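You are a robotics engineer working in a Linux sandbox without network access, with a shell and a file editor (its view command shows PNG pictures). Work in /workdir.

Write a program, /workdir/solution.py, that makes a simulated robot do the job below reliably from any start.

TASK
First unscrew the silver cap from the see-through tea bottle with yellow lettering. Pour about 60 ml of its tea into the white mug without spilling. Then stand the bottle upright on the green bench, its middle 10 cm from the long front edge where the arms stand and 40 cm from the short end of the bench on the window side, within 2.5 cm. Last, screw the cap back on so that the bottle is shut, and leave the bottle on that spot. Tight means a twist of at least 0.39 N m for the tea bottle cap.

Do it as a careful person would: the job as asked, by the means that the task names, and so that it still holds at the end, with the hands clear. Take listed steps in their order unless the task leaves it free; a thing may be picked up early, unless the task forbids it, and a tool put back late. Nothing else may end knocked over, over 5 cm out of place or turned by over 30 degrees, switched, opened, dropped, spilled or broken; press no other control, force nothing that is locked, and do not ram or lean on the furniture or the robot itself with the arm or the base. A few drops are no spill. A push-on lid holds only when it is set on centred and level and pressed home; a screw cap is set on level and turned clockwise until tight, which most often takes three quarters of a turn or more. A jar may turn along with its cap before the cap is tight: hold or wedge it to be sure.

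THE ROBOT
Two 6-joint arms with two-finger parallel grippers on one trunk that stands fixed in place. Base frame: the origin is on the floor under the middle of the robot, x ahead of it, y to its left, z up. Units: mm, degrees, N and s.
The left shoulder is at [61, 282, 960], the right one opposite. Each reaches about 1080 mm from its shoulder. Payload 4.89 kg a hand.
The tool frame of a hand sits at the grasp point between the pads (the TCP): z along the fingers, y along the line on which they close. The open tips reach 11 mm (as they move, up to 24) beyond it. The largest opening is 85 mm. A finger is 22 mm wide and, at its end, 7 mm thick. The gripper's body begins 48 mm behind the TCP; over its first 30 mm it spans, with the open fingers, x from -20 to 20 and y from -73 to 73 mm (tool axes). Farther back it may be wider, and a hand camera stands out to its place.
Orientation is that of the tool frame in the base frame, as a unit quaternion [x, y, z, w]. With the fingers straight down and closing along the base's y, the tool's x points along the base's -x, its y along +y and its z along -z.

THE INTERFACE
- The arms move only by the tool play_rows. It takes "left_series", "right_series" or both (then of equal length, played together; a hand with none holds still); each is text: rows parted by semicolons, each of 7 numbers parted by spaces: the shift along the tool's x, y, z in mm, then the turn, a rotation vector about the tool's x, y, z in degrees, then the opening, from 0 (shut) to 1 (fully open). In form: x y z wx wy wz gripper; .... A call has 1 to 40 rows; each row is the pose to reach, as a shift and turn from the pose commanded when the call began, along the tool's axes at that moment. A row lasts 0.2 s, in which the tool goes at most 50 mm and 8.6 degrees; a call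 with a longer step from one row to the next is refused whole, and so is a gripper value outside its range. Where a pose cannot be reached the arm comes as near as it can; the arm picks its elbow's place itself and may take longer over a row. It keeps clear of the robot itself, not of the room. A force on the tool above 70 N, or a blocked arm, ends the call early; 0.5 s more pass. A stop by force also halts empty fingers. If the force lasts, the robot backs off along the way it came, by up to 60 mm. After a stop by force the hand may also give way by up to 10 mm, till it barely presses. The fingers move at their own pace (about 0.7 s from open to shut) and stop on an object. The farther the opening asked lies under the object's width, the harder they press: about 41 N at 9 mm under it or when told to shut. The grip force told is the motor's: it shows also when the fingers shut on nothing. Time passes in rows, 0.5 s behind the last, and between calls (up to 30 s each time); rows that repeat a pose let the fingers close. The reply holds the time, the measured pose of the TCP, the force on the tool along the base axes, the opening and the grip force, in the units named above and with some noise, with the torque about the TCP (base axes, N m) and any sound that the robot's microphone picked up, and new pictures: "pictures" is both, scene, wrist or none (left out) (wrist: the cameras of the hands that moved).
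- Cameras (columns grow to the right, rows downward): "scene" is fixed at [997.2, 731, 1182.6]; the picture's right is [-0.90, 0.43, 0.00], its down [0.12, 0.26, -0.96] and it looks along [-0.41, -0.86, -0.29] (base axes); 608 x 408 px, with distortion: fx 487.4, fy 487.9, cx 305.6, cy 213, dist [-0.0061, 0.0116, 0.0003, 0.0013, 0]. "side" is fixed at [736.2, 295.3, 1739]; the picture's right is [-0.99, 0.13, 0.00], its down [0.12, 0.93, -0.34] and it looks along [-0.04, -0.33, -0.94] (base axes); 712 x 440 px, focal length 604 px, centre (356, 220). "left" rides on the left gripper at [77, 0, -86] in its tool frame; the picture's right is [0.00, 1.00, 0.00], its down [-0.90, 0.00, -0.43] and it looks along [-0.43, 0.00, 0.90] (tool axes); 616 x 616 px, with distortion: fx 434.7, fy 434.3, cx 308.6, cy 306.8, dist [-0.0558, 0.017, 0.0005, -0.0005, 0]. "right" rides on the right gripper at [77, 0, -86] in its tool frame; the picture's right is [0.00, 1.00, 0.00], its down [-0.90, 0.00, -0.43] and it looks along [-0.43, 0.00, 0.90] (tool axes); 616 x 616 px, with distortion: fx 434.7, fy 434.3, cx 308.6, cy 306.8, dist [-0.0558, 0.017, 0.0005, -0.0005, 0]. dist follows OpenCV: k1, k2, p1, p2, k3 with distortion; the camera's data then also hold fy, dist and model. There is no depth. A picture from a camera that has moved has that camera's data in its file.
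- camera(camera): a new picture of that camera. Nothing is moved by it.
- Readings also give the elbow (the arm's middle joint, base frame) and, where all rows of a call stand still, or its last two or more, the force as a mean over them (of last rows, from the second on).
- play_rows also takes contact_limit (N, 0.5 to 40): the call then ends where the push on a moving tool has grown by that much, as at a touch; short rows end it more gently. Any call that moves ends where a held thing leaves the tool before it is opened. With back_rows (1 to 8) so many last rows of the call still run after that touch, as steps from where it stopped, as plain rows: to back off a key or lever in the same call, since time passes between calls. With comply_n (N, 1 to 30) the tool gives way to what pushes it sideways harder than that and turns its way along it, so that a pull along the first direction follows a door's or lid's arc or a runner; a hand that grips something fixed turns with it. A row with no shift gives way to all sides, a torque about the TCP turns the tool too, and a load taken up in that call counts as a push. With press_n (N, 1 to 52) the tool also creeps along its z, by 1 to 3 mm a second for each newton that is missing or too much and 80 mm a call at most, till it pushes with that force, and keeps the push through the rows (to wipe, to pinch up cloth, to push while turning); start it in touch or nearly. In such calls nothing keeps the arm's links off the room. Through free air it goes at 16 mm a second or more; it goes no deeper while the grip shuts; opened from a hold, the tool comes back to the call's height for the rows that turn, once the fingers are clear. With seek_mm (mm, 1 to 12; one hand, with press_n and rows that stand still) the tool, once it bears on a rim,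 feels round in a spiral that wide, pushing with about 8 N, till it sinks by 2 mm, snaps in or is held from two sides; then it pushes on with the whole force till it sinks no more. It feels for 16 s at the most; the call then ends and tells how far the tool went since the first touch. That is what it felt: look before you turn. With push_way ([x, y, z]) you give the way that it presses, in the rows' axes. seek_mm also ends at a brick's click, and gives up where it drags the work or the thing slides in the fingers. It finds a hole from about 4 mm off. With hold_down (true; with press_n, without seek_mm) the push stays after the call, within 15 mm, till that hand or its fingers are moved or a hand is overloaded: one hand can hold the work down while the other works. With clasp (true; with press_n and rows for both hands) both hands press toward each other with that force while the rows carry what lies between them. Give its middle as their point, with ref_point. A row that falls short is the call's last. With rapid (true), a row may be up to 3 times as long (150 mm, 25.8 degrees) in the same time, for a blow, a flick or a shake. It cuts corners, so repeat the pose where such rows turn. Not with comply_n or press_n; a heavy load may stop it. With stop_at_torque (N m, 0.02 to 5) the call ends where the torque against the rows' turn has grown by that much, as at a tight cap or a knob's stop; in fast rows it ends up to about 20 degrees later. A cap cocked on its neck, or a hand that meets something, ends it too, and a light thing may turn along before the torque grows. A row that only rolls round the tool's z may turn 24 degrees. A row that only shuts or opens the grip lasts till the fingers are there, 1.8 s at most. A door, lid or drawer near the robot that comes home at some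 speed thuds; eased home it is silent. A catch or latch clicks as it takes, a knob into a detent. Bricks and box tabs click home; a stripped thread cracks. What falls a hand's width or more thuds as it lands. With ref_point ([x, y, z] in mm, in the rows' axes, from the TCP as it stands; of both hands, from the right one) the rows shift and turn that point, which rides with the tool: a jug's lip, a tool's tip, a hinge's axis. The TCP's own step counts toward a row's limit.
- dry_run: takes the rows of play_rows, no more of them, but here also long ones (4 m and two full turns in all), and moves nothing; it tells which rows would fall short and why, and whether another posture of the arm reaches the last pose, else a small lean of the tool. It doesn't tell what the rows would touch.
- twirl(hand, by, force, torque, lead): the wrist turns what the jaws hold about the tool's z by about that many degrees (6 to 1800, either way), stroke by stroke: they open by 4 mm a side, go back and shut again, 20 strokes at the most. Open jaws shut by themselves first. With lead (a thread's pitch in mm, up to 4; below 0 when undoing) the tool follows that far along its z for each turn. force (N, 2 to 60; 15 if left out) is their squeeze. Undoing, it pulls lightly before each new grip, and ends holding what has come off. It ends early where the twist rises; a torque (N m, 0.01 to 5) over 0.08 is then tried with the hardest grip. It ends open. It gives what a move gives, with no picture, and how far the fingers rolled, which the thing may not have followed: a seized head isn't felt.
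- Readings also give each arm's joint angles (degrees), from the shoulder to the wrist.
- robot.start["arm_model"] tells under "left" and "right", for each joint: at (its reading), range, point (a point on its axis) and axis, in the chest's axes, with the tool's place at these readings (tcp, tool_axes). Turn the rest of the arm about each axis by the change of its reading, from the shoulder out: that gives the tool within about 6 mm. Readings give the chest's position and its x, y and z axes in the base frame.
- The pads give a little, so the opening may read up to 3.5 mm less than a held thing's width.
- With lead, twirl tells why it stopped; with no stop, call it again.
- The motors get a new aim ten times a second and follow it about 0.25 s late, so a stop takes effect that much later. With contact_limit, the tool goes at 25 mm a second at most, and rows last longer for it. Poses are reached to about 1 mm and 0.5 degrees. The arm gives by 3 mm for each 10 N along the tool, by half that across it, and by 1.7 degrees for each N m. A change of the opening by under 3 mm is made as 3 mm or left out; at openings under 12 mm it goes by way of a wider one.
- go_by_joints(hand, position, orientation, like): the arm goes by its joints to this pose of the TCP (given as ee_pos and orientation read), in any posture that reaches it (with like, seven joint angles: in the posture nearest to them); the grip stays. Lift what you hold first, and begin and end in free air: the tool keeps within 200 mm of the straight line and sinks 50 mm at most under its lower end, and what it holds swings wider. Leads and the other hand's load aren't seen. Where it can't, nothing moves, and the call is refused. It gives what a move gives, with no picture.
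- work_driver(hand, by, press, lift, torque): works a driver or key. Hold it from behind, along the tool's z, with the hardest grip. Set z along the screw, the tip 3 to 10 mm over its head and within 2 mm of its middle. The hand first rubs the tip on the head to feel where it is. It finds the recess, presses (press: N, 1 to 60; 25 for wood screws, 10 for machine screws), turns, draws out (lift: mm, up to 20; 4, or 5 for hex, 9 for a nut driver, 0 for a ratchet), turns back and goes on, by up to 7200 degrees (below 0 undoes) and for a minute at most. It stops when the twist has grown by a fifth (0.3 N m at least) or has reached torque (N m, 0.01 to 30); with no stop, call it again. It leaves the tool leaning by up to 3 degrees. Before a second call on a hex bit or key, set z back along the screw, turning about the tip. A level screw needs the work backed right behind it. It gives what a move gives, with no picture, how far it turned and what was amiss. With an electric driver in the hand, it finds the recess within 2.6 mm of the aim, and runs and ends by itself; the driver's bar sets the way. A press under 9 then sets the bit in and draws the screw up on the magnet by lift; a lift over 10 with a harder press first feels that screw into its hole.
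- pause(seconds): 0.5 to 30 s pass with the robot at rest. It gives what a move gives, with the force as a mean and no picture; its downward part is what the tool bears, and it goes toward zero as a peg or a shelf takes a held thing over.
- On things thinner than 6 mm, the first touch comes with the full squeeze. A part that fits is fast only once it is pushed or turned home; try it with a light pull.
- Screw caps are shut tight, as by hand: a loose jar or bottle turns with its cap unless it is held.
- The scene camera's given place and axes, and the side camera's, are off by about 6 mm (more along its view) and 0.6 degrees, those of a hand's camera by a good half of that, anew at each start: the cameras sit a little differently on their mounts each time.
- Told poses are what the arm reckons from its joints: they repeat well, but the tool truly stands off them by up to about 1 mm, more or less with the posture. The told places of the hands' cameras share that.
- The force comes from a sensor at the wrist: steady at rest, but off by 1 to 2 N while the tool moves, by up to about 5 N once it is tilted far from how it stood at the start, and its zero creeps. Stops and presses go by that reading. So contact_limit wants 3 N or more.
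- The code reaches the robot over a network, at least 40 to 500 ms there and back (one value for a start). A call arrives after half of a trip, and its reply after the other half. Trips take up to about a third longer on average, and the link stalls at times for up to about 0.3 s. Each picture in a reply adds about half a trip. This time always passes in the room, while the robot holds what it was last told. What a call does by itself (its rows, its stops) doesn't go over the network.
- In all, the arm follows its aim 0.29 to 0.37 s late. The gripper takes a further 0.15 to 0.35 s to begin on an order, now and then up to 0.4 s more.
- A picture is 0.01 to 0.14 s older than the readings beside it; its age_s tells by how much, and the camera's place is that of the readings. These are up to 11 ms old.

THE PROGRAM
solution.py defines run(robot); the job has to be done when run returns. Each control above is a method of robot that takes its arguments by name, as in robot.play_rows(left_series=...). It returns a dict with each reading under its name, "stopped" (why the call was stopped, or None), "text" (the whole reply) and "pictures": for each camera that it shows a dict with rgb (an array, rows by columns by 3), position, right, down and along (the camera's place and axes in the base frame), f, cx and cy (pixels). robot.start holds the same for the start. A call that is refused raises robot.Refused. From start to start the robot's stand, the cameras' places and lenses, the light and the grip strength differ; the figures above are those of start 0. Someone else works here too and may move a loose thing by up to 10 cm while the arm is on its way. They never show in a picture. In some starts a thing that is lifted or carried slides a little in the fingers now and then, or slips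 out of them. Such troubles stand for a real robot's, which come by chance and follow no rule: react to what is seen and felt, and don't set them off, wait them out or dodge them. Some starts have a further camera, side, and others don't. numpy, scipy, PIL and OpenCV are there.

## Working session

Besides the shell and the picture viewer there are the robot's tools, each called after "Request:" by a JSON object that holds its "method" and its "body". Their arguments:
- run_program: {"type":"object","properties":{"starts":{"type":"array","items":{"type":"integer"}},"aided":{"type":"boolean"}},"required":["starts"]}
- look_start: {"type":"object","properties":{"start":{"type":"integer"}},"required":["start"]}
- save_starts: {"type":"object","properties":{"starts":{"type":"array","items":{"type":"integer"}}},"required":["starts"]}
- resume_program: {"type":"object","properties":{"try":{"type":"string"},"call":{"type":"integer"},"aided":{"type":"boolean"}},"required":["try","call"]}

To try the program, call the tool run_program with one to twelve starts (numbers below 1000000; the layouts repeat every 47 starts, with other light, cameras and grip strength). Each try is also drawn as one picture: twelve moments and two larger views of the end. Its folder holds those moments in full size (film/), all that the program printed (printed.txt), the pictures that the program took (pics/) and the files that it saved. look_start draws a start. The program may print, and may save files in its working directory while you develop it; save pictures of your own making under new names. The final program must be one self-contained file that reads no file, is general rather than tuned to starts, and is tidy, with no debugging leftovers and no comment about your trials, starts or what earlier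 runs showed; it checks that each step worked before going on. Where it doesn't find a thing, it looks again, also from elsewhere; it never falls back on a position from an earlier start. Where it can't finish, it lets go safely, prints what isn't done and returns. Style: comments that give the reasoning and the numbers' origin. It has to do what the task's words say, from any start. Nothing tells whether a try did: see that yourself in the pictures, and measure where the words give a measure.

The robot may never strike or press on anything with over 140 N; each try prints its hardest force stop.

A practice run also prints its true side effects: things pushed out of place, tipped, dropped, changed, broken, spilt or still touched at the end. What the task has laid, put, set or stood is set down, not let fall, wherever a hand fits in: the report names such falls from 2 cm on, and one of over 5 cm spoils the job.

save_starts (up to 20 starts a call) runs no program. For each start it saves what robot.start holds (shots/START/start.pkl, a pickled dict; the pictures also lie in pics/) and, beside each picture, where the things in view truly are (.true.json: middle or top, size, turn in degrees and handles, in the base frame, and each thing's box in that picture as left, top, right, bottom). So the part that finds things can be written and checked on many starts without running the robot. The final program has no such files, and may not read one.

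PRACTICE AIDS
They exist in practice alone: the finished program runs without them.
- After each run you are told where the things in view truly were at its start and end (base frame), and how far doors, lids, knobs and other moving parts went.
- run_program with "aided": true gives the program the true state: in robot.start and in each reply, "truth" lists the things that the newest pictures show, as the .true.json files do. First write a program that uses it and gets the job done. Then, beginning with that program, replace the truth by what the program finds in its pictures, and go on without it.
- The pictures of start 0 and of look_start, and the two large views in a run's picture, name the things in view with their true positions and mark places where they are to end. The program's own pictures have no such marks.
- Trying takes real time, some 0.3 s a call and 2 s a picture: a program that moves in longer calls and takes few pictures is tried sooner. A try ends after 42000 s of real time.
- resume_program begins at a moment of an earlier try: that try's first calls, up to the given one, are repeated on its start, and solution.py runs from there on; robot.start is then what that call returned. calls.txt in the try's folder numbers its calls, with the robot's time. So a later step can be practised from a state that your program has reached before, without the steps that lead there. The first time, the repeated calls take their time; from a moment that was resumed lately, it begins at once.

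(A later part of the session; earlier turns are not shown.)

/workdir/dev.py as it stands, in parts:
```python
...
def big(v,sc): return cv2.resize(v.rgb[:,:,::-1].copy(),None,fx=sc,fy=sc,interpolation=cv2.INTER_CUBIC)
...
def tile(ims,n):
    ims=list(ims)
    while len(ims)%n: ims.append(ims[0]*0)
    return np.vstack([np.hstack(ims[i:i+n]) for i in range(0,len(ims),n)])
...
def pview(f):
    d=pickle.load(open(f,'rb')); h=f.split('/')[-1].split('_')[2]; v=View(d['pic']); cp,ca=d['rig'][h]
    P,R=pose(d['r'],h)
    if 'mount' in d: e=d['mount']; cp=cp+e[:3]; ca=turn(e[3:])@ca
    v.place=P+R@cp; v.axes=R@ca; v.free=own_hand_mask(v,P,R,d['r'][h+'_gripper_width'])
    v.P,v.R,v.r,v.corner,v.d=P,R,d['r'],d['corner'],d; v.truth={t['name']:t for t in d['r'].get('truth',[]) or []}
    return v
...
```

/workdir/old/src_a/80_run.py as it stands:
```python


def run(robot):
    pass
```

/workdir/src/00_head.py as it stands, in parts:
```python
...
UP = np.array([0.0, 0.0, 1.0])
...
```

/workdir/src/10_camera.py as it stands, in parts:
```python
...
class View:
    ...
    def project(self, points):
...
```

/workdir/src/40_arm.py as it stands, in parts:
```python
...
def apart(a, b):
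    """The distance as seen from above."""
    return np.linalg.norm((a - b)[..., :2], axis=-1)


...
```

```bash
cd /workdir && cat src/50_job.py src/80_run.py
```

```text
# ---------------------------------------------------------------- the job

class Job:
    """What is known of the bench and its things, and the steps. Each step can be begun anew."""

    def __init__(self, robot):
        self.robot, self.readings = robot, dict(robot.start)
        self.left, self.right = Arm(robot, "left", self.readings), Arm(robot, "right", self.readings)
        self.level_tool = pointing_level(APPROACH_YAW)
        self.corner = self.bench_axes = self.goal = self.room = None
        self.bottle = self.mug = self.cap = None     # where they were last seen or put
        self.shape = SHUT_BOTTLE
        self.held_foot = self.held_axis = None       # the gripped bottle in the right hand's frame
        self.bottle_aloft = self.cap_aloft = False
        self.tilt = 0.0
        self.tea = self.first_tea = None

    # ---- the bench

    def on_bench(self, ahead, along, up=0.0):
        """A point by its distances from the front edge, the window end and the top."""
        return self.corner + self.bench_axes @ [ahead, along, up]

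    def find_bench(self):
        """Two lines of sight to the corner give its place and the height of the top."""
        sights = []
        for elsewhere in ([520, -300, 1220], [520, -480, 1220], [600, -120, 1250], [420, -350, 1280], None):
            view = self.right.look()
            found = mat_corner(view, view.place[2] - 450)       # any plane will do for a direction
            if found is not None:
                sights.append((view.place, (found[0] - view.place) / 450, found[1]))
                if np.linalg.norm(sights[0][1] - sights[-1][1]) > 0.15:
                    break
                # Step to the corner's other side, where it still shows between the fingers.
                side = 130 if self.right.tcp[1] < found[0][1] + 20 else -90
                elsewhere = [self.right.tcp[0], found[0][1] + side, self.right.tcp[2]]
            if elsewhere is not None:
                self.right.swing(np.array(elsewhere, float), 0)
        else:
            raise Trouble("the corner of the green bench wasn't seen from two places")
        (a, ray_a, yaw_a), (b, ray_b, yaw_b) = sights[0], sights[-1]
        drop = np.linalg.lstsq(np.column_stack([ray_a, -ray_b]), b - a, rcond=None)[0]
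        self.bench_axes = turn((yaw_a + yaw_b) / 2 * UP)
        self.corner = (a + drop[0] * ray_a + b + drop[1] * ray_b) / 2 - self.bench_axes @ [TRIM, TRIM, 0]
        self.goal = self.on_bench(*SPOT)

    def get_ready(self):
        """The left hand waits over the bench; the right turns its fingers level, clear of all."""
        self.left.calibrate()
        self.right.calibrate()
        self.find_bench()
        self.stand_by()
        clear = self.on_bench(-170, 120, 380)
        self.right.swing(clear, 0)
        # This posture has the wrist flipped, so that the forearm stays above and behind the hand.
        self.readings.update(self.robot.go_by_joints(
            hand="right", position=clear.tolist(), like=[15, 25, 0, 125, 60, -75, 0],
            orientation=Rotation.from_matrix(pointing_level(APPROACH_YAW, 20)).as_quat().tolist()))
        if np.linalg.norm(self.right.tcp - clear) > 8:
            raise Trouble("the right hand could not be turned level")

    # ---- looking

    def sight(self, view, shape, expected=None, raised=0.0, height_spread=1.5):
        """The foot of an upright thing on the bench (or `raised` above it), or None.

        It is sought all over the picture as well as where it is expected, since it may have
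        been moved. A true outline scores 0.7 to 1, a chance one 0.6 at most.
        """
        height = self.corner[2] + raised
        feet = spots_of_colour(view, shape.patch(view), height + shape.patch_height) - shape.patch_height * UP
        ahead, along, _ = ((feet - self.corner) @ self.bench_axes).T
        feet = feet[(ahead > 10) & (ahead < 520) & (along > 10) & (along < 1000)]
        if expected is not None:
            step = np.linalg.norm(expected - view.place) / 150          # 3 px
            feet = np.vstack([feet, grid(expected, (5 * step, step), (5 * step, step), None)])
        if len(feet) == 0:
            return None
        foot, score = fit_upright(view, shape, feet, height, height_spread)
        return foot if score > 0.65 else None

    def watch(self, target, yaw, slant, distance):
        """Aims the left camera at the target along the heading `yaw`, `slant` off straight down.

        Where the arm is too short for that, it looks from farther back at the same height.
        """
        height = distance * np.cos(np.radians(slant))
        for slant in np.arange(slant, slant + 20, 2):
            tool = pointing_down(yaw, slant - CAMERA_SLANT)
            position = target + height * (UP - np.tan(np.radians(slant)) * heading(yaw)) - tool @ CAMERA_PLACE
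            if left_reaches(position, tool[:, 2]):
                break
        self.left.swing(position, yaw, slant - CAMERA_SLANT)

    def stand_by(self):
        """Takes the left hand out of the bottle's way, to where it overlooks the bench."""
        self.watch(self.on_bench(170, 560), 0, CAMERA_SLANT, 540)

    def seek(self, shape, name, places):
        """Looks for a thing with the left camera, at one stretch of the bench after the other."""
        for ahead, along in places:
            target = self.on_bench(ahead, along)
            self.watch(target, yaw_of(target - LEFT_SHOULDER), 32, 580)
            foot = self.sight(self.left.look(), shape)
            if foot is not None:
                return foot
        raise Trouble(f"the {name} wasn't found on the bench")

    # ---- taking hold of the bottle

    def seek_bottle(self):
        """Looks over the bench from in front of it, from several places if need be."""
        for along in (280, 120, 440, 0):
            self.right.move(self.on_bench(-150, along, 250), pointing_level(APPROACH_YAW, 12))
            self.bottle = self.sight(self.right.look(), self.shape, height_spread=3)
            if self.bottle is not None:
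                return
        raise Trouble("the tea bottle wasn't found standing on the bench")

    def before_bottle(self, gap):
        return self.bottle + GRIP_HEIGHT * UP - gap * self.level_tool[:, 2]

    def release_bottle(self):
        """Opens the right hand and draws it back, gently while its fingers are beside the bottle."""
        self.right.grip(1)
        self.held_foot, self.bottle_aloft = None, False
        away = -unit(self.right.tool[:, 2] * [1, 1, 0])
        self.right.move(self.right.tcp + 30 * away, pace=5)
        self.right.move(self.right.tcp + 190 * away)

    def approach_bottle(self):
        """Closes in by stages with a new look at each. False if the bottle has been moved."""
        for gap in (220, 160, 110, 60, 30):
            self.right.move(self.before_bottle(gap), self.level_tool, pace=30 if gap > 150 else 10)
            view, expected = self.right.look(), self.bottle
            self.bottle = self.sight(view, self.shape, expected)
            if self.bottle is None or apart(self.bottle, expected) > (8 if gap < 150 else 30):
                self.right.move(self.right.tcp - (220 - gap) * self.level_tool[:, 2], pace=10)
                return False
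            if gap == 160:
                self.tea = tea_in_bottle(view, self.bottle)
        self.corner[2] = self.goal[2] = self.bottle[2]       # from this near, the foot tells it best
        return True

    def hold_bottle(self):
        """Has the right hand hold the standing bottle; on the way it reads the tea's level."""
        for _ in range(5):
            if self.right.holds(BOTTLE_WIDTH):
                return
            if self.right.opening == 0:
                self.release_bottle()
            if self.bottle is None:
                self.seek_bottle()
            if self.approach_bottle():
                self.right.feel(self.before_bottle(0), self.level_tool, pace=3)
                self.right.grip(0)
                self.bottle = self.right.tcp * [1, 1, 0] + self.corner[2] * UP
                self.held_foot, self.held_axis = (self.bottle - self.right.tcp) @ self.right.tool, np.array([1.0, 0, 0])
        raise Trouble("the bottle could not be gripped")

    # ---- carrying the bottle

    def hand_for(self, foot, tilt=0.0):
        """The right hand's pose that puts the held bottle's foot there, tilted to the left."""
        pitch = np.degrees(np.arcsin(self.held_axis[2]))
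        tool = self.level_tool @ turn([0, 0, -tilt]) @ turn([0, pitch, 0])
        return foot - tool @ self.held_foot, tool

    def check_hold(self, view):
        """Measures in the left camera's picture how the bottle has slid or swung. False if unclear."""
        if not self.right.holds(BOTTLE_WIDTH):
            raise Trouble("the bottle has slipped from the hand")
        foot, axis, score = fit_held(view, self.shape, np.array([-GRIP_HEIGHT - 25, 0, 0]), np.array([1.0, 0, 0]),
                                     self.right.tcp, self.right.tool, (36, 3), (9, 3), (24, 3))
        if score > 0.6:
            self.held_foot, self.held_axis = foot * [1, 0, 1], axis
        return score > 0.6

    def lift_bottle(self):
        self.stand_by()
        self.bottle_aloft = True
        self.right.move(self.right.tcp + 30 * UP, pace=6)
        self.right.move(self.right.tcp + (CARRY_HEIGHT - 30) * UP, pace=15)

    def stand_bottle(self, spot):
        """Sets the carried bottle down by feel, once the left camera has seen how it hangs."""
        self.watch(spot + 120 * UP, -95, 50, 400)
        self.right.move(*self.hand_for(spot + CARRY_HEIGHT * UP), pace=20)
        for height in (70, 20):
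            self.check_hold(self.left.look())
            if self.right.feel(*self.hand_for(spot + height * UP), pace=5, limit=6):
                break
        else:
            self.check_hold(self.left.look())
            self.right.feel(*self.hand_for(spot + 12 * UP), pace=4, limit=6)
            if not self.right.feel(*self.hand_for(spot - 20 * UP), limit=6):
                raise Trouble("the bench wasn't felt under the bottle")
        self.check_hold(self.left.look())
        if (self.right.tcp + self.right.tool @ self.held_foot - spot)[2] > 12:
            self.right.move(self.right.tcp + 50 * UP, pace=10)
            raise Trouble("something lies where the bottle is to stand")
        self.release_bottle()
        self.bottle = spot.copy()

    def hold_bottle_at(self, spot):
        """Holds the bottle standing on the spot, and carries it there first if it is elsewhere."""
        for _ in range(3):
            self.hold_bottle()
            if apart(self.bottle, spot) < SPOT_SLACK:
                return
            self.lift_bottle()
            self.stand_bottle(spot)
        raise Trouble("the bottle doesn't come to stand where it should")

    # ---- the cap

    def wrist_yaw(self, joint_angle):
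        """The left hand's yaw at which its last joint reads about this when it is over the bottle."""
        return joint_angle + yaw_of(self.bottle - LEFT_SHOULDER) + 9     # the wrist sits 9 degrees aside

    def cap_yaw(self, place):
        """Beside the bottle the left hand is narrowest toward it with its camera turned away."""
        return (yaw_of(self.bottle - place) + 190) % 360 - 190

    def clear_of_bottle(self, spots, bottle):
        """Whether the left hand fits in there beside the bottle and the right hand behind that."""
        return np.all([apart(spots, bottle - behind * self.level_tool[:, 2]) > HAND_ROOM
                       for behind in (0, 60, 120)], axis=0)

    def turn_cap(self, degrees):
        """Turns the left hand along the thread, anticlockwise above 0."""
        self.left.travel([(self.left.tcp + share * degrees / 360 * THREAD_PITCH * UP,
                           turn(share * degrees * UP) @ self.left.tool) for share in shares(abs(degrees) / 8)])

    def grip_cap(self, expected, yaw, heights):
        """Comes down on the cap, with a look from each of the heights above it. False if it isn't there."""
        raised = expected[2] - self.corner[2]
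        for height in heights:
            self.left.swing(expected + (CAP_HEIGHT + height) * UP, yaw)
            seen = self.sight(self.left.look(), CAP, expected, raised, height_spread=3)
            if seen is None or apart(seen, expected) > 15:
                return False
            expected = seen
        # With the TCP at the cap's top the fingertips cover two thirds of its side.
        self.left.feel(expected + CAP_HEIGHT * UP, pointing_down(yaw), pace=4)
        self.left.grip(0)
        if not self.left.holds(CAP_WIDTH):
            raise Trouble("the cap could not be gripped")
        return True

    def unscrew(self):
        """Takes the cap off the held bottle. False if there is none on it."""
        yaw = self.wrist_yaw(-160)                   # the last joint turns from -175 to 175
        self.left.swing(self.bottle + (BOTTLE_HEIGHT + 90) * UP, yaw)
        if not self.grip_cap(self.bottle + CAP_SEAT * UP, yaw, (65, 30)):
            return False
        for _ in range(4):
            self.turn_cap(320)
            here = self.left.tcp
            if not self.left.feel(here + 10 * UP, pace=1, limit=6):      # a light pull: is it off?
                self.shape, self.cap_aloft = OPEN_BOTTLE, True
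                self.left.move(here + 50 * UP, pace=8)
                return True
            self.left.move(here)
            self.left.grip(1)
            self.left.swing(here, yaw)
            self.left.grip(0)
        raise Trouble("the cap did not come off")

    def lay_cap(self, room):
        """Lays the cap on bare mat, where it is in nobody's way and can be taken up again."""
        spots = grid(self.on_bench(220, 450), (180, 5), (300, 5), None)
        spots = spots[left_reaches(spots + 250 * UP) & self.clear_of_bottle(spots, self.goal)
                      & self.clear_of_bottle(spots, self.bottle)]
        # Room beyond 65 mm is of no use to the open fingers; then a short way counts.
        spot = spots[np.argmax(np.minimum(room(spots), 65) - 0.03 * apart(spots, self.goal))]
        yaw = self.cap_yaw(spot)
        self.left.move(self.left.tcp * [1, 1, 0] + (self.corner[2] + BOTTLE_HEIGHT + 55) * UP, pace=15)
        self.left.swing(spot + (BOTTLE_HEIGHT + 55) * UP, yaw)
        self.left.move(spot + 130 * UP, pace=20)
        self.left.move(spot + 45 * UP, pointing_down(yaw), pace=5, contact_limit=6)
        if not self.left.feel(spot + (CAP_HEIGHT - 8) * UP) or not self.left.holds(CAP_WIDTH):
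            raise Trouble("the cap wasn't felt to reach the bench")
        self.release_cap()
        self.cap = spot

    def release_cap(self):
        self.left.grip(1)
        self.cap_aloft = False
        self.left.move(self.left.tcp + 30 * UP, pace=6)
        self.left.move(self.left.tcp + max(0, self.corner[2] + 250 - self.left.tcp[2]) * UP)

    def seek_cap(self):
        self.cap = self.seek(CAP, "cap", ((200, 520), (200, 300), (300, 700), (150, 130)))

    def fetch_cap(self):
        yaw = self.cap_yaw(self.cap)
        self.left.swing(self.cap + 250 * UP, yaw)
        if not self.grip_cap(self.cap, yaw, (150, 70, 30)):
            raise Trouble("the cap is no longer where it lay")
        self.cap_aloft = True
        self.left.move(self.left.tcp + 20 * UP, pace=5)
        self.left.move(self.cap + (BOTTLE_HEIGHT + 55) * UP, pace=15)

    def seat_cap(self):
        """Sets the carried cap level on the neck, round which it has under 1 mm of play."""
        yaw, over = self.wrist_yaw(160), self.bottle + (BOTTLE_HEIGHT + 55) * UP
        self.left.swing(over, yaw)
        foot, axis, score = fit_held(self.left.look(), CAP, CAP_HEIGHT * UP, -UP,
                                     self.left.tcp, self.left.tool, (8, 2), (8, 2), (18, 3))
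        if score < 0.65:
            raise Trouble("the cap isn't seen in the fingers")
        tool = pointing_down(yaw) @ turn([0, np.degrees(np.arcsin(axis[0])), 0])
        seated = self.bottle + (CAP_SEAT + 0.75 * THREAD_PITCH) * UP - tool @ foot
        self.left.move(seated + 22 * UP, tool, pace=6, spin=3)
        self.left.feel(seated - 4 * UP, pace=1.5, limit=5)
        for spiral in (5, 10):
            # It rests 13 mm too high if its skirt stands on the rim; the spiral finds the middle.
            if self.left.tcp[2] < seated[2] + 5:
                break
            self.left.follow([(self.left.tcp, self.left.tool)] * 2, press_n=10, seek_mm=spiral, push_way=(-axis).tolist())
        if self.left.tcp[2] > seated[2] + 5:
            self.left.move(over, pace=8)
            raise Trouble("the cap doesn't sink onto the neck")
        # Let go, the cap lies level by itself, and the new grip is true to its axis.
        self.left.grip(1)
        self.shape, self.cap_aloft = SHUT_BOTTLE, False
        self.left.move(self.left.tcp + 30 * UP, pace=6)
        if not self.grip_cap(self.bottle + (CAP_SEAT + 0.75 * THREAD_PITCH) * UP, yaw, (30,)):
            raise Trouble("the cap isn't seen on the neck")

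    def tighten(self):
        """Turns by steps that shrink as the twist grows, by some 0.04 N m a degree at the end.

        A stop by torque would come late, and the hand's way back from it would loosen the cap.
        """
        zero = self.left.reading("torque")[2]
        turned = turned_under_load = twist = 0.0
        while twist < TWIST_WANTED and turned_under_load < 24 and turned < 700:
            if self.left.reading("joint angles")[6] < -155:
                self.left.grip(1)
                self.left.swing(self.left.tcp, self.wrist_yaw(160))
                self.left.grip(0)
            step = max(2.0, (TWIST_WANTED - twist) / 0.045)
            self.turn_cap(-step)
            twist = self.left.reading("torque")[2] - zero
            turned += step
            turned_under_load += step * (twist > 0.3)        # much of it means that the pads slip
        self.release_cap()
        if twist < TWIST_LEAST or turned < 180:              # a cocked cap binds early
            raise Trouble(f"the cap isn't shut: {twist:.2f} N m after {turned:.0f} degrees")
        print(f"The cap is tight: {twist:.2f} N m after {turned:.0f} degrees.")

    # ---- pouring

    def pouring_pose(self, tilt):
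        """The lip comes down toward the mug's middle as the bottle tilts, its body clear of the rim."""
        upright = max(np.cos(np.radians(tilt)), 0)
        # If the bottle has slid, the lower finger is nearer the mug and needs more height.
        clearance = 18 + 0.4 * max(0, -self.held_foot[0] - GRIP_HEIGHT - 15)
        lip = (self.mug + (MUG_HEIGHT + clearance + 230 * upright ** 1.5) * UP
               + (6 + 100 * upright ** 2) * self.level_tool[:, 1])
        return self.hand_for(lip - self.level_tool @ turn([0, 0, -tilt]) @ [BOTTLE_HEIGHT, -35, 0], tilt)

    def tilt_bottle(self, end, step):
        start, self.tilt = self.tilt, max(self.tilt, end)
        self.right.move(*self.pouring_pose(start), pace=4, spin=1.5)
        self.right.travel([self.pouring_pose(start + share * (end - start))
                           for share in shares(abs(end - start) / step)])
        self.tilt = end

    def check_aim(self):
        """Looks at the mug and the bottle anew; either may have shifted."""
        for _ in range(2):
            view = self.left.look()
            mug = self.sight(view, MUG, self.mug)
            if self.check_hold(view) and mug is not None:
                break
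            self.left.move(self.left.tcp + 60 * self.left.tool[:, 1] + 20 * UP)
        else:
            raise Trouble("the mug and the bottle aren't both seen")
        if apart(mug, self.mug) > 25:
            raise Trouble("the mug has been moved")
        if -self.held_foot[0] > GRIP_HEIGHT + 45:            # the shoulder begins 73 mm over the grip
            raise Trouble("the bottle has slid too far in the hand")
        self.mug = mug

    def pour_down_to(self, last_tilt):
        self.mug = self.seek(MUG, "white mug", ((240, 260), (240, 480), (200, 100), (350, 700)))
        self.lift_bottle()
        self.right.move(*self.pouring_pose(0), pace=20)
        yaw = yaw_of(self.mug - LEFT_SHOULDER) - 8
        self.watch(self.mug + 170 * UP + 70 * heading(yaw), yaw, 50, 420)
        self.check_aim()
        # The tea reaches the lip 2 degrees before the tilt that keeps all of it.
        self.tilt_bottle(tilt_that_keeps(self.tea) - 7, 2.5)
        for tilt in (tilt_that_keeps(self.tea) - 3, (tilt_that_keeps(self.tea) + last_tilt) / 2, last_tilt):
            self.check_aim()
            self.tilt_bottle(tilt, 0.3)
        self.right.wait(SETTLE_TIME)
        self.tilt_bottle(0, 2.5)

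    # ---- the steps

    def open_bottle(self):
        self.hold_bottle()
        if not left_reaches(self.bottle + (BOTTLE_HEIGHT + 90) * UP):
            self.hold_bottle_at(self.goal - [0, 60, 0] @ self.bench_axes.T)
        self.stand_by()
        self.room = bare_mat(self.left.look(), self.corner, self.bench_axes)
        if self.unscrew():
            self.lay_cap(self.room)
        else:
            self.seek_cap()

    def pour(self):
        """Pours by tilt, as the level can't be read meanwhile; then reads it, and adds what is missing."""
        extra_tilt = 0.0
        for _ in range(3):
            self.hold_bottle()
            if self.tea is None:
                raise Trouble("the tea's level isn't seen")
            self.first_tea = self.first_tea or self.tea
            keep = self.first_tea - POUR_ML
            if self.tea < keep + POUR_SLACK:
                print(f"Poured {self.first_tea - self.tea:.0f} ml of {self.first_tea:.0f}.")
                return
            self.pour_down_to(tilt_that_keeps(keep) + extra_tilt)
            self.stand_bottle(self.goal)
            self.hold_bottle()
            extra_tilt += min(tilt_that_keeps(keep) - tilt_that_keeps(self.tea or keep), 1.0)
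        raise Trouble("too little tea has run out")

    def place_bottle(self):
        self.hold_bottle_at(self.goal)

    def shut_bottle(self):
        self.hold_bottle_at(self.goal)
        if self.shape is OPEN_BOTTLE or not self.unscrew():
            self.seek_cap()
            self.fetch_cap()
        self.seat_cap()
        self.tighten()

    def finish(self):
        self.stand_by()
        self.hold_bottle_at(self.goal)
        self.release_bottle()
        self.bottle = self.sight(self.right.look(), SHUT_BOTTLE, self.bottle)
        if self.bottle is None or apart(self.bottle, self.goal) > SPOT_SLACK + 3:
            raise Trouble("the bottle isn't seen on its spot")
        print(f"The shut bottle stands {apart(self.bottle, self.goal):.0f} mm from its spot.")

    def let_go(self):
        """Sets down what the hands carry, opens them and draws them back."""
        if self.cap_aloft and self.left.holds(CAP_WIDTH):
            self.lay_cap(self.room)
        elif self.left.opening == 0 or (self.corner is not None and self.left.tcp[2] < self.corner[2] + 240):
            self.release_cap()
        if self.bottle_aloft and self.right.holds(BOTTLE_WIDTH):
            if self.tilt:
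                self.tilt_bottle(0, 2.5)
            self.stand_bottle(self.bottle)
        elif self.right.opening == 0:
            self.release_bottle()
        self.tilt = 0.0
def run(robot):
    job = Job(robot)
    steps = [("find the bench", job.get_ready),
             ("unscrew the cap", job.open_bottle),
             ("pour the tea", job.pour),
             ("stand the bottle on its spot", job.place_bottle),
             ("screw the cap back on", job.shut_bottle),
             ("leave the bottle on its spot", job.finish)]
    for index, (name, step) in enumerate(steps):
        for _ in range(4):
            try:
                step()
                break
            except (Trouble, robot.Refused) as trouble:
                print(f"Trouble in trying to {name}: {trouble}.")
            try:
                job.let_go()
            except (Trouble, robot.Refused) as trouble:
                print(f"Trouble in letting go: {trouble}.")
        else:
            print("Not done: " + "; ".join(name for name, _ in steps[index:]) + ".")
            return
    print("Done.")
```

```bash
cd /workdir && cat dbg.py dev.py xh.py x4.py t25.py t26.py; ls runs | tail -20
```

```text
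# ===== practice only
import pickle as _pickle, time as _time, inspect as _inspect
np.set_printoptions(precision=1, suppress=True, linewidth=220)
class _Spy:
    def __init__(s, robot):
        s._r = robot; s.start = robot.start; s.Refused = robot.Refused; s.n = 0; s.truth = {}; s.last = robot.start; s.tag=''; s.inhand={}; s.calls=0
        s._t(robot.start)
    def _t(s, r):
        j=_JOB[0]
        for t in r.get('truth', []) or []:
            if isinstance(t, dict):
                o = s.truth.get(t['name']); h={'tea bottle':'right','tea bottle cap':'left'}.get(t['name'])
                held = h and hasattr(j,'right') and (getattr(j,h).opening==0 or j.right.opening==0 and j.shape is SHUT_BOTTLE)
                if o and 'centre' in t and not held and np.linalg.norm(np.subtract(t['centre'], o['centre'])) > 4:
                    print('   !! moved', t['name'], o['centre'], t['centre'], 'tilt', t.get('tilt'), s.last['time_s'])
                s.truth[t['name']] = t
                if h and hasattr(j,'right') and h+'_ee_pos' in r:
                    if getattr(j,h).opening==0:
                        p=(np.array(t['centre'])-r[h+'_ee_pos'])@Rotation.from_quat(r[h+'_orientation']).as_matrix()
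                        if h in s.inhand and np.linalg.norm(p-s.inhand[h])>3.5: print('   !! slid', t['name'], s.inhand[h], p, 'tilt', t.get('tilt'), 'z', r[h+'_ee_pos'][2], r['time_s'], 'call', s.calls); s.inhand[h]=p
                        s.inhand.setdefault(h,p)
                    else: s.inhand.pop(h,None)
    def __getattr__(s, name):
        f = getattr(s._r, name)
        def g(**kw):
            r = f(**kw); s.calls+=1
            if name == 'dry_run': return r
            s._t(r); s.last = {**s.last, **r}
            if r.get('stopped'): print('   stop', s.last['time_s'], 'call', s.calls, r['stopped'][:130], s.last['left_ee_pos'] if 'left_series' in kw else s.last['right_ee_pos'])
            if 'sound' in r['text']: print('   SOUND', r['time_s'], [l for l in r['text'].split('\n') if 'sound' in l])
            if name == 'camera':
                s.n += 1; c = kw['camera']
                fn = [x.function for x in _inspect.stack(0)[1:5] if x.function not in ('look', 'g')][0]
                s.tag = 'p_%02d_%s_%s' % (s.n, c, fn); j=_JOB[0]
                _pickle.dump({'pic': r['pictures'][c], 'r': {k: v for k, v in s.last.items() if k not in ('pictures', 'arm_model')}, 'truth': s.truth,
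                              'corner': j.corner, 'bench_axes': j.bench_axes, 'shape': _shape_name(j.shape), 'state': {k: getattr(j,k) for k in ('bottle','mug','cap','held_foot','held_axis','tilt','tea')},
                              'rig': {h: (getattr(j, h).camera_place, getattr(j, h).camera_axes) for h in ('left', 'right')}}, open(s.tag + '.pkl', 'wb'))
            return r
        return g
_JOB = [None]
_init = Job.__init__
def _new_init(self, robot):
    _JOB[0] = self; _init(self, _Spy(robot))
Job.__init__ = _new_init
def _truth(name):
    t = _JOB[0].robot.truth.get(name)
    return None if t is None else (t['centre'], t.get('tilt'))
def _shape_name(shape): return [k for k, v in globals().items() if v is shape][0]
_fit_upright = fit_upright
def fit_upright(view, shape, *a, **k):
    r = _fit_upright(view, shape, *a, **k); n = _shape_name(shape)
    print('  ', _JOB[0].robot.tag, _JOB[0].robot.last['time_s'], n, r[0], 'q %.2f' % r[1], _truth({'MUG': 'mug', 'CAP': 'tea bottle cap'}.get(n, 'tea bottle')) or '')
    return r
_fit_held = fit_held
def fit_held(view, shape, foot, axis, tcp, tool, *a, **k):
    r = _fit_held(view, shape, foot, axis, tcp, tool, *a, **k); n = _shape_name(shape)
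    t = _truth('tea bottle cap' if 'CAP' in n else 'tea bottle')
    print('  ', _JOB[0].robot.tag, _JOB[0].robot.last['time_s'], 'held', n, 'mid', r[0] + (9 if 'CAP' in n else 90) * r[1], 'axis', np.degrees(np.arcsin(r[1])), 'q %.2f' % r[2], t and ((t[0] - tcp) @ tool, t[1]) or '')
    return r
def _trace(name):
    f = getattr(Job, name)
    def g(self, *a, **k):
        print('>', name, self.robot.last['time_s'], 'call', self.robot.calls, *[x for x in a if not callable(x)]); return f(self, *a, **k)
    setattr(Job, name, g)
for _n in ('get_ready unscrew lay_cap pour_down_to lift_bottle stand_bottle fetch_cap seat_cap tighten let_go').split():
    if hasattr(Job, _n): _trace(_n)
def show(a, tag=''):
    print('    ', tag, a.hand, _JOB[0].robot.last['time_s'], a.tcp, 'F', a.reading('force'), 'T', a.readings[a.hand+'_torque'], 'w', a.reading('gripper_width'), a.reading('gripper_force'), 'q6', a.reading('joint angles')[6])
_tea = tea_in_bottle
def tea_in_bottle(*a):
    r = _tea(*a); print('   TEA', r); return r
_turn_cap = Job.turn_cap
_TW = []
def _tc(self, d):
    _turn_cap(self, d)
    if d > 0: show(self.left, 'unscrewed')
    else: _TW.append('%.0f:%.2f' % (self.left.reading('joint angles')[6], self.left.reading('torque')[2]))
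Job.turn_cap = _tc
_rc = Job.release_cap
def _rc2(self):
    if _TW: print('   twist', ' '.join(_TW)); _TW.clear(); show(self.left)
    _rc(self)
Job.release_cap = _rc2
import glob,pickle,json,sys
for _f in sorted(glob.glob('/workdir/src/[0-4]*.py')): exec(compile(open(_f).read(),_f,'exec'))
np.set_printoptions(precision=2,suppress=True,linewidth=200)
def start(s): return pickle.load(open(f'/workdir/shots/{s}/start.pkl','rb'))
def truth0(s):
    th={}
    for f in glob.glob(f'/workdir/shots/{s}/pics/*.true.json'):
        for t in json.load(open(f))['things']: th.setdefault(t['name'],t)
    return th
def load(f):
    d=pickle.load(open(f,'rb'));return d['pic'],d['r']
def pose(r,h): return np.array(r[h+'_ee_pos']),Rotation.from_quat(r[h+'_orientation']).as_matrix()
def big(v,sc): return cv2.resize(v.rgb[:,:,::-1].copy(),None,fx=sc,fy=sc,interpolation=cv2.INTER_CUBIC)
def dots(im,uv,sc,col=(0,0,255)):
    for u,v in uv.reshape(-1,2): cv2.circle(im,(int(round((u+.5)*sc-.5)),int(round((v+.5)*sc-.5))),1,col,-1)
def tile(ims,n):
    ims=list(ims)
    while len(ims)%n: ims.append(ims[0]*0)
    return np.vstack([np.hstack(ims[i:i+n]) for i in range(0,len(ims),n)])
def hview(p,r,h,err):
    v=View(p);P,R=pose(r,h)
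    v.place=v.place+R@err[:3]; v.axes=R@turn(err[3:])@R.T@v.axes
    v.free=own_hand_mask(v,P,R,r[h+'_gripper_width']); return v
def errs(s):
    st=start(s); return {h:mount_error(View(st['pictures'][h]),*pose(st,h))[0] for h in('left','right')}
def pview(f):
    d=pickle.load(open(f,'rb')); h=f.split('/')[-1].split('_')[2]; v=View(d['pic']); cp,ca=d['rig'][h]
    P,R=pose(d['r'],h)
    if 'mount' in d: e=d['mount']; cp=cp+e[:3]; ca=turn(e[3:])@ca
    v.place=P+R@cp; v.axes=R@ca; v.free=own_hand_mask(v,P,R,d['r'][h+'_gripper_width'])
    v.P,v.R,v.r,v.corner,v.d=P,R,d['r'],d['corner'],d; v.truth={t['name']:t for t in d['r'].get('truth',[]) or []}
    return v
def plot(x,ys,label='',w=600,h=150,step=5,yr=None):
    im=np.full((h,w,3),255,np.uint8); lo,hi=yr or (min(np.min(y) for y,_ in ys),max(np.max(y) for y,_ in ys))
    X=lambda a:((np.asarray(a)-x[0])/(x[-1]-x[0])*(w-1)); Y=lambda a:(h-12-(np.asarray(a)-lo)/(hi-lo+1e-9)*(h-16))
    for t in np.arange(np.ceil(x[0]/step)*step,x[-1],step):
        cv2.line(im,(int(X(t)),0),(int(X(t)),h),(215,215,215),1); cv2.putText(im,'%g'%t,(int(X(t))+1,h-2),0,0.35,(0,0,0),1)
    for y,c in ys: cv2.polylines(im,[np.column_stack([X(x),Y(y)]).astype(np.int32)],False,c,1,cv2.LINE_AA)
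    cv2.putText(im,f'{label} [{lo:.2f},{hi:.2f}]',(w-210,12),0,0.4,(0,0,0),1); cv2.rectangle(im,(0,0),(w-1,h-1),(0,0,0),1); return im
RGB=[(0,0,255),(0,160,0),(255,0,0)]
def resumed(robot, lo=1, ro=0):
    robot=_Spy(robot); rd=dict(robot.start)
    def mk(h,o):
        a=Arm.__new__(Arm); a.robot=robot; a.hand=h; a.opening=o; a.readings=rd; return a
    j=Job.__new__(Job); j.robot=robot; j.readings=rd; j.left=L=mk('left',lo); j.right=R=mk('right',ro); _JOB[0]=j; j.shape=OPEN_BOTTLE
    return j,L,R,robot
def resumed(robot, lo=1, ro=0):
    robot=_Spy(robot); rd=dict(robot.start)
    def mk(h,o):
        a=Arm.__new__(Arm); a.robot=robot; a.hand=h; a.opening=o; a.readings=rd; return a
    j=Job.__new__(Job); j.robot=robot; j.readings=rd; j.left=L=mk('left',lo); j.right=R=mk('right',ro); _JOB[0]=j; j.shape=OPEN_BOTTLE
    return j,L,R,robot
def run(robot):
    j,L,R,robot=resumed(robot)
    p=np.array([480.,-200,1000]); R.move(p,pointing_level(15))
    R.move(p,pointing_level(15)@turn([0,0,-125]),spin=4); R.wait(6)
from dev import *
from scipy.ndimage import gaussian_filter1d as G
def band(v,foot,span=45):
    front=unit((v.place-foot)*[1,1,0])
    ring=foot+40*turn(np.linspace(-span,span,61)[:,None]*UP)@front
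    hs=np.arange(-4,60,0.05)
    px=v.project(ring+hs[:,None,None]*UP)
    p=np.median(sample(v.smooth,px),axis=1)
    sl=G(p,8,axis=0,order=1)/0.05
    g=p[:,1]; peak=np.argmax(np.where(hs<11,g,0))
    m=(hs<hs[peak])&(hs>hs[peak]-3.5); fl=hs[m][sl[m,1].argmax()]
    b=sl[:,2]/(p[:,2]+20)
    pk=[i for i in range(1,len(hs)-1) if hs[i]>hs[peak] and b[i]>0.012 and sl[i,2]==sl[max(0,i-20):i+20,2].max()]
    return '%.2f'%fl,[('%.2f'%(hs[i]-fl),'%.3f'%b[i]) for i in pk[:3]]
for run in ['015_start1']+[f'018_start{s}' for s in (0,2,3,4)]:
  for f in sorted(glob.glob(f'runs/{run}/p_*right_approach*.pkl')+glob.glob(f'runs/{run}/p_*right_grip_b*.pkl'))[:18]:
    v=pview(f); foot=np.array(v.truth['tea bottle']['centre'])-90*UP
    gap=apart(foot,v.P)
    if gap<90: continue
    print(run,f.split('/')[-1][2:4],'gap %3.0f'%gap,*band(v,foot))
from dev import *
ims=[]
for r,n in (('018_start2',21),('018_start2',24),('018_start4',24),('018_start2',19),('018_start2',15),('018_start2',16)):
    v=pview(glob.glob(f'runs/{r}/p_{n:02d}_*')[0]); P,R=pose(v.r,'right')
    f,a,q=fit_held(v,OPEN_BOTTLE,np.array([-105.,0,0]),np.array([1.,0,0]),P,R,(36,3),(9,3),(24,3))
    mid=np.array(v.truth['tea bottle']['centre'])
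    im=big(v,3)
    o=OPEN_BOTTLE.outline(v,lambda p:(p[:,:3],p[:,3:]))
    for col,(ff,aa) in (((0,0,255),(P+R@f,R@a)),((255,255,0),(mid-90*R[:,0],R[:,0]))):
        at,nn,seen=o.pixels(np.r_[ff,aa]); dots(im,at[0][seen[0]],3,col); print(r,n,o.score(np.r_[ff,aa]))
    c=(v.project(mid)*3).astype(int); ims.append(cv2.copyMakeBorder(im,300,300,300,300,0)[c[1]:c[1]+640,c[0]:c[0]+600])
cv2.imwrite('v/a.png',tile(ims,3))
004_start0
005_start0
006_start0
007_start0
008_start0
009_start0
010_start0
011_start0
013_start1
014_start1
015_start1
016_start1
017_start1
018_start0
018_start2
018_start3
018_start4
019_start0
020_start2
021_start2
```

```bash
cd /workdir && python3 t25.py; cat > t27.py <<'EOF'
from dev import *
ims=[]
for r in ('018_start0','018_start4','018_start2','018_start3'):
    for f in sorted(glob.glob(f'runs/{r}/p_*right_approach*.pkl'))[:7]:
        v=pview(f); foot=np.array(v.truth['tea bottle']['centre'])-90*UP
        gap=apart(foot,v.P)
        if not 140<gap<180: continue
        im=big(v,2); c=(v.project(foot+90*UP)*2).astype(int)
        ims.append(cv2.copyMakeBorder(im,400,400,400,400,0)[c[1]+50:c[1]+750,c[0]+200:c[0]+600]); break
cv2.imwrite('v/a.png',tile(ims,4))
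EOF
python3 t27.py
```

```text
015_start1 07 gap 215 4.85 [('20.60', '0.295'), ('36.70', '0.014'), ('40.75', '0.012')]
015_start1 08 gap 157 4.65 [('20.45', '0.194'), ('31.20', '0.012'), ('49.45', '0.031')]
015_start1 09 gap 109 4.90 [('20.20', '0.097'), ('49.80', '0.023'), ('53.90', '0.014')]
015_start1 22 gap 224 4.85 [('9.30', '0.127'), ('43.80', '0.022'), ('53.90', '0.027')]
015_start1 23 gap 157 4.90 [('9.50', '0.087'), ('46.55', '0.029'), ('51.60', '0.045')]
015_start1 24 gap 109 5.20 [('9.30', '0.087'), ('54.10', '0.022')]
018_start0 06 gap 219 4.40 [('19.80', '0.214'), ('35.35', '0.014'), ('44.70', '0.015')]
018_start0 07 gap 158 4.45 [('19.55', '0.133'), ('50.20', '0.050')]
018_start0 08 gap 100 4.65 [('19.80', '0.075'), ('50.10', '0.017')]
018_start0 09 gap 220 4.55 [('19.60', '0.225'), ('36.95', '0.015'), ('44.55', '0.013')]
018_start0 10 gap 158 4.75 [('19.55', '0.123'), ('40.90', '0.013'), ('50.20', '0.038')]
018_start0 11 gap 101 4.90 [('19.85', '0.070'), ('49.30', '0.016'), ('53.00', '0.014')]
018_start0 12 gap 220 4.25 [('19.90', '0.223'), ('36.70', '0.015'), ('44.75', '0.013')]
018_start0 13 gap 159 4.60 [('19.70', '0.136'), ('50.10', '0.034')]
018_start0 14 gap 100 4.65 [('17.90', '0.038'), ('19.95', '0.087'), ('50.75', '0.014')]
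018_start0 15 gap 220 4.20 [('19.70', '0.217'), ('37.30', '0.014'), ('53.40', '0.013')]
018_start0 16 gap 158 4.65 [('19.60', '0.137'), ('50.20', '0.042')]
018_start0 17 gap 109 4.90 [('19.80', '0.073'), ('51.55', '0.012'), ('53.75', '0.015')]
018_start0 32 gap 222 4.30 [('8.90', '0.101'), ('42.25', '0.025')]
018_start0 33 gap 157 4.20 [('8.95', '0.083'), ('46.65', '0.026'), ('52.45', '0.045')]
018_start0 34 gap 108 4.60 [('8.65', '0.087')]
018_start2 06 gap 218 4.45 [('15.90', '0.342'), ('41.95', '0.019')]
018_start2 07 gap 157 4.85 [('15.55', '0.328'), ('43.80', '0.015'), ('47.45', '0.026')]
018_start2 08 gap 110 5.10 [('15.25', '0.130'), ('49.95', '0.026'), ('52.65', '0.013')]
018_start2 26 gap 226 4.80 [('3.90', '0.052')]
018_start2 27 gap 158 4.80 [('3.55', '0.101')]
018_start2 28 gap 111 4.55 [('3.40', '0.158'), ('8.55', '0.014'), ('53.75', '0.016')]
018_start2 35 gap 221 4.75 [('4.20', '0.054')]
018_start2 36 gap 159 5.00 [('3.70', '0.089'), ('35.20', '0.017'), ('52.00', '0.030')]
018_start2 37 gap 108 8.80 [('41.20', '0.047')]
018_start3 06 gap 215 5.65 [('15.35', '0.315'), ('29.45', '0.013'), ('47.05', '0.027')]
018_start3 07 gap 158 5.80 [('14.85', '0.249'), ('21.95', '0.016'), ('49.85', '0.035')]
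018_start3 08 gap 108 5.70 [('14.70', '0.164'), ('24.45', '0.013'), ('42.80', '0.021')]
018_start3 23 gap 224 5.85 [('4.40', '0.068'), ('37.65', '0.032'), ('42.25', '0.017')]
018_start3 24 gap 157 5.60 [('4.00', '0.091'), ('49.75', '0.020'), ('52.05', '0.063')]
018_start3 25 gap 109 5.50 [('3.80', '0.160'), ('31.00', '0.013'), ('52.55', '0.027')]
018_start4 06 gap 219 5.00 [('18.45', '0.283'), ('43.20', '0.018'), ('50.85', '0.022')]
018_start4 07 gap 157 5.15 [('17.40', '0.295'), ('49.40', '0.034'), ('51.70', '0.021')]
018_start4 08 gap  99 5.75 [('17.10', '0.195'), ('49.90', '0.022')]
018_start4 09 gap 219 4.65 [('18.10', '0.343'), ('43.80', '0.024'), ('50.85', '0.014')]
018_start4 10 gap 158 5.50 [('17.15', '0.321'), ('50.50', '0.032')]
018_start4 11 gap  97 5.40 [('17.00', '0.200'), ('49.10', '0.012'), ('50.65', '0.015')]
018_start4 29 gap 220 7.50 [('38.45', '0.012'), ('44.75', '0.014')]
018_start4 30 gap 157 7.40 []
018_start4 31 gap 107 7.45 []
018_start4 41 gap 220 7.00 []
018_start4 42 gap 156 6.45 []
018_start4 43 gap 107 7.50 []
```

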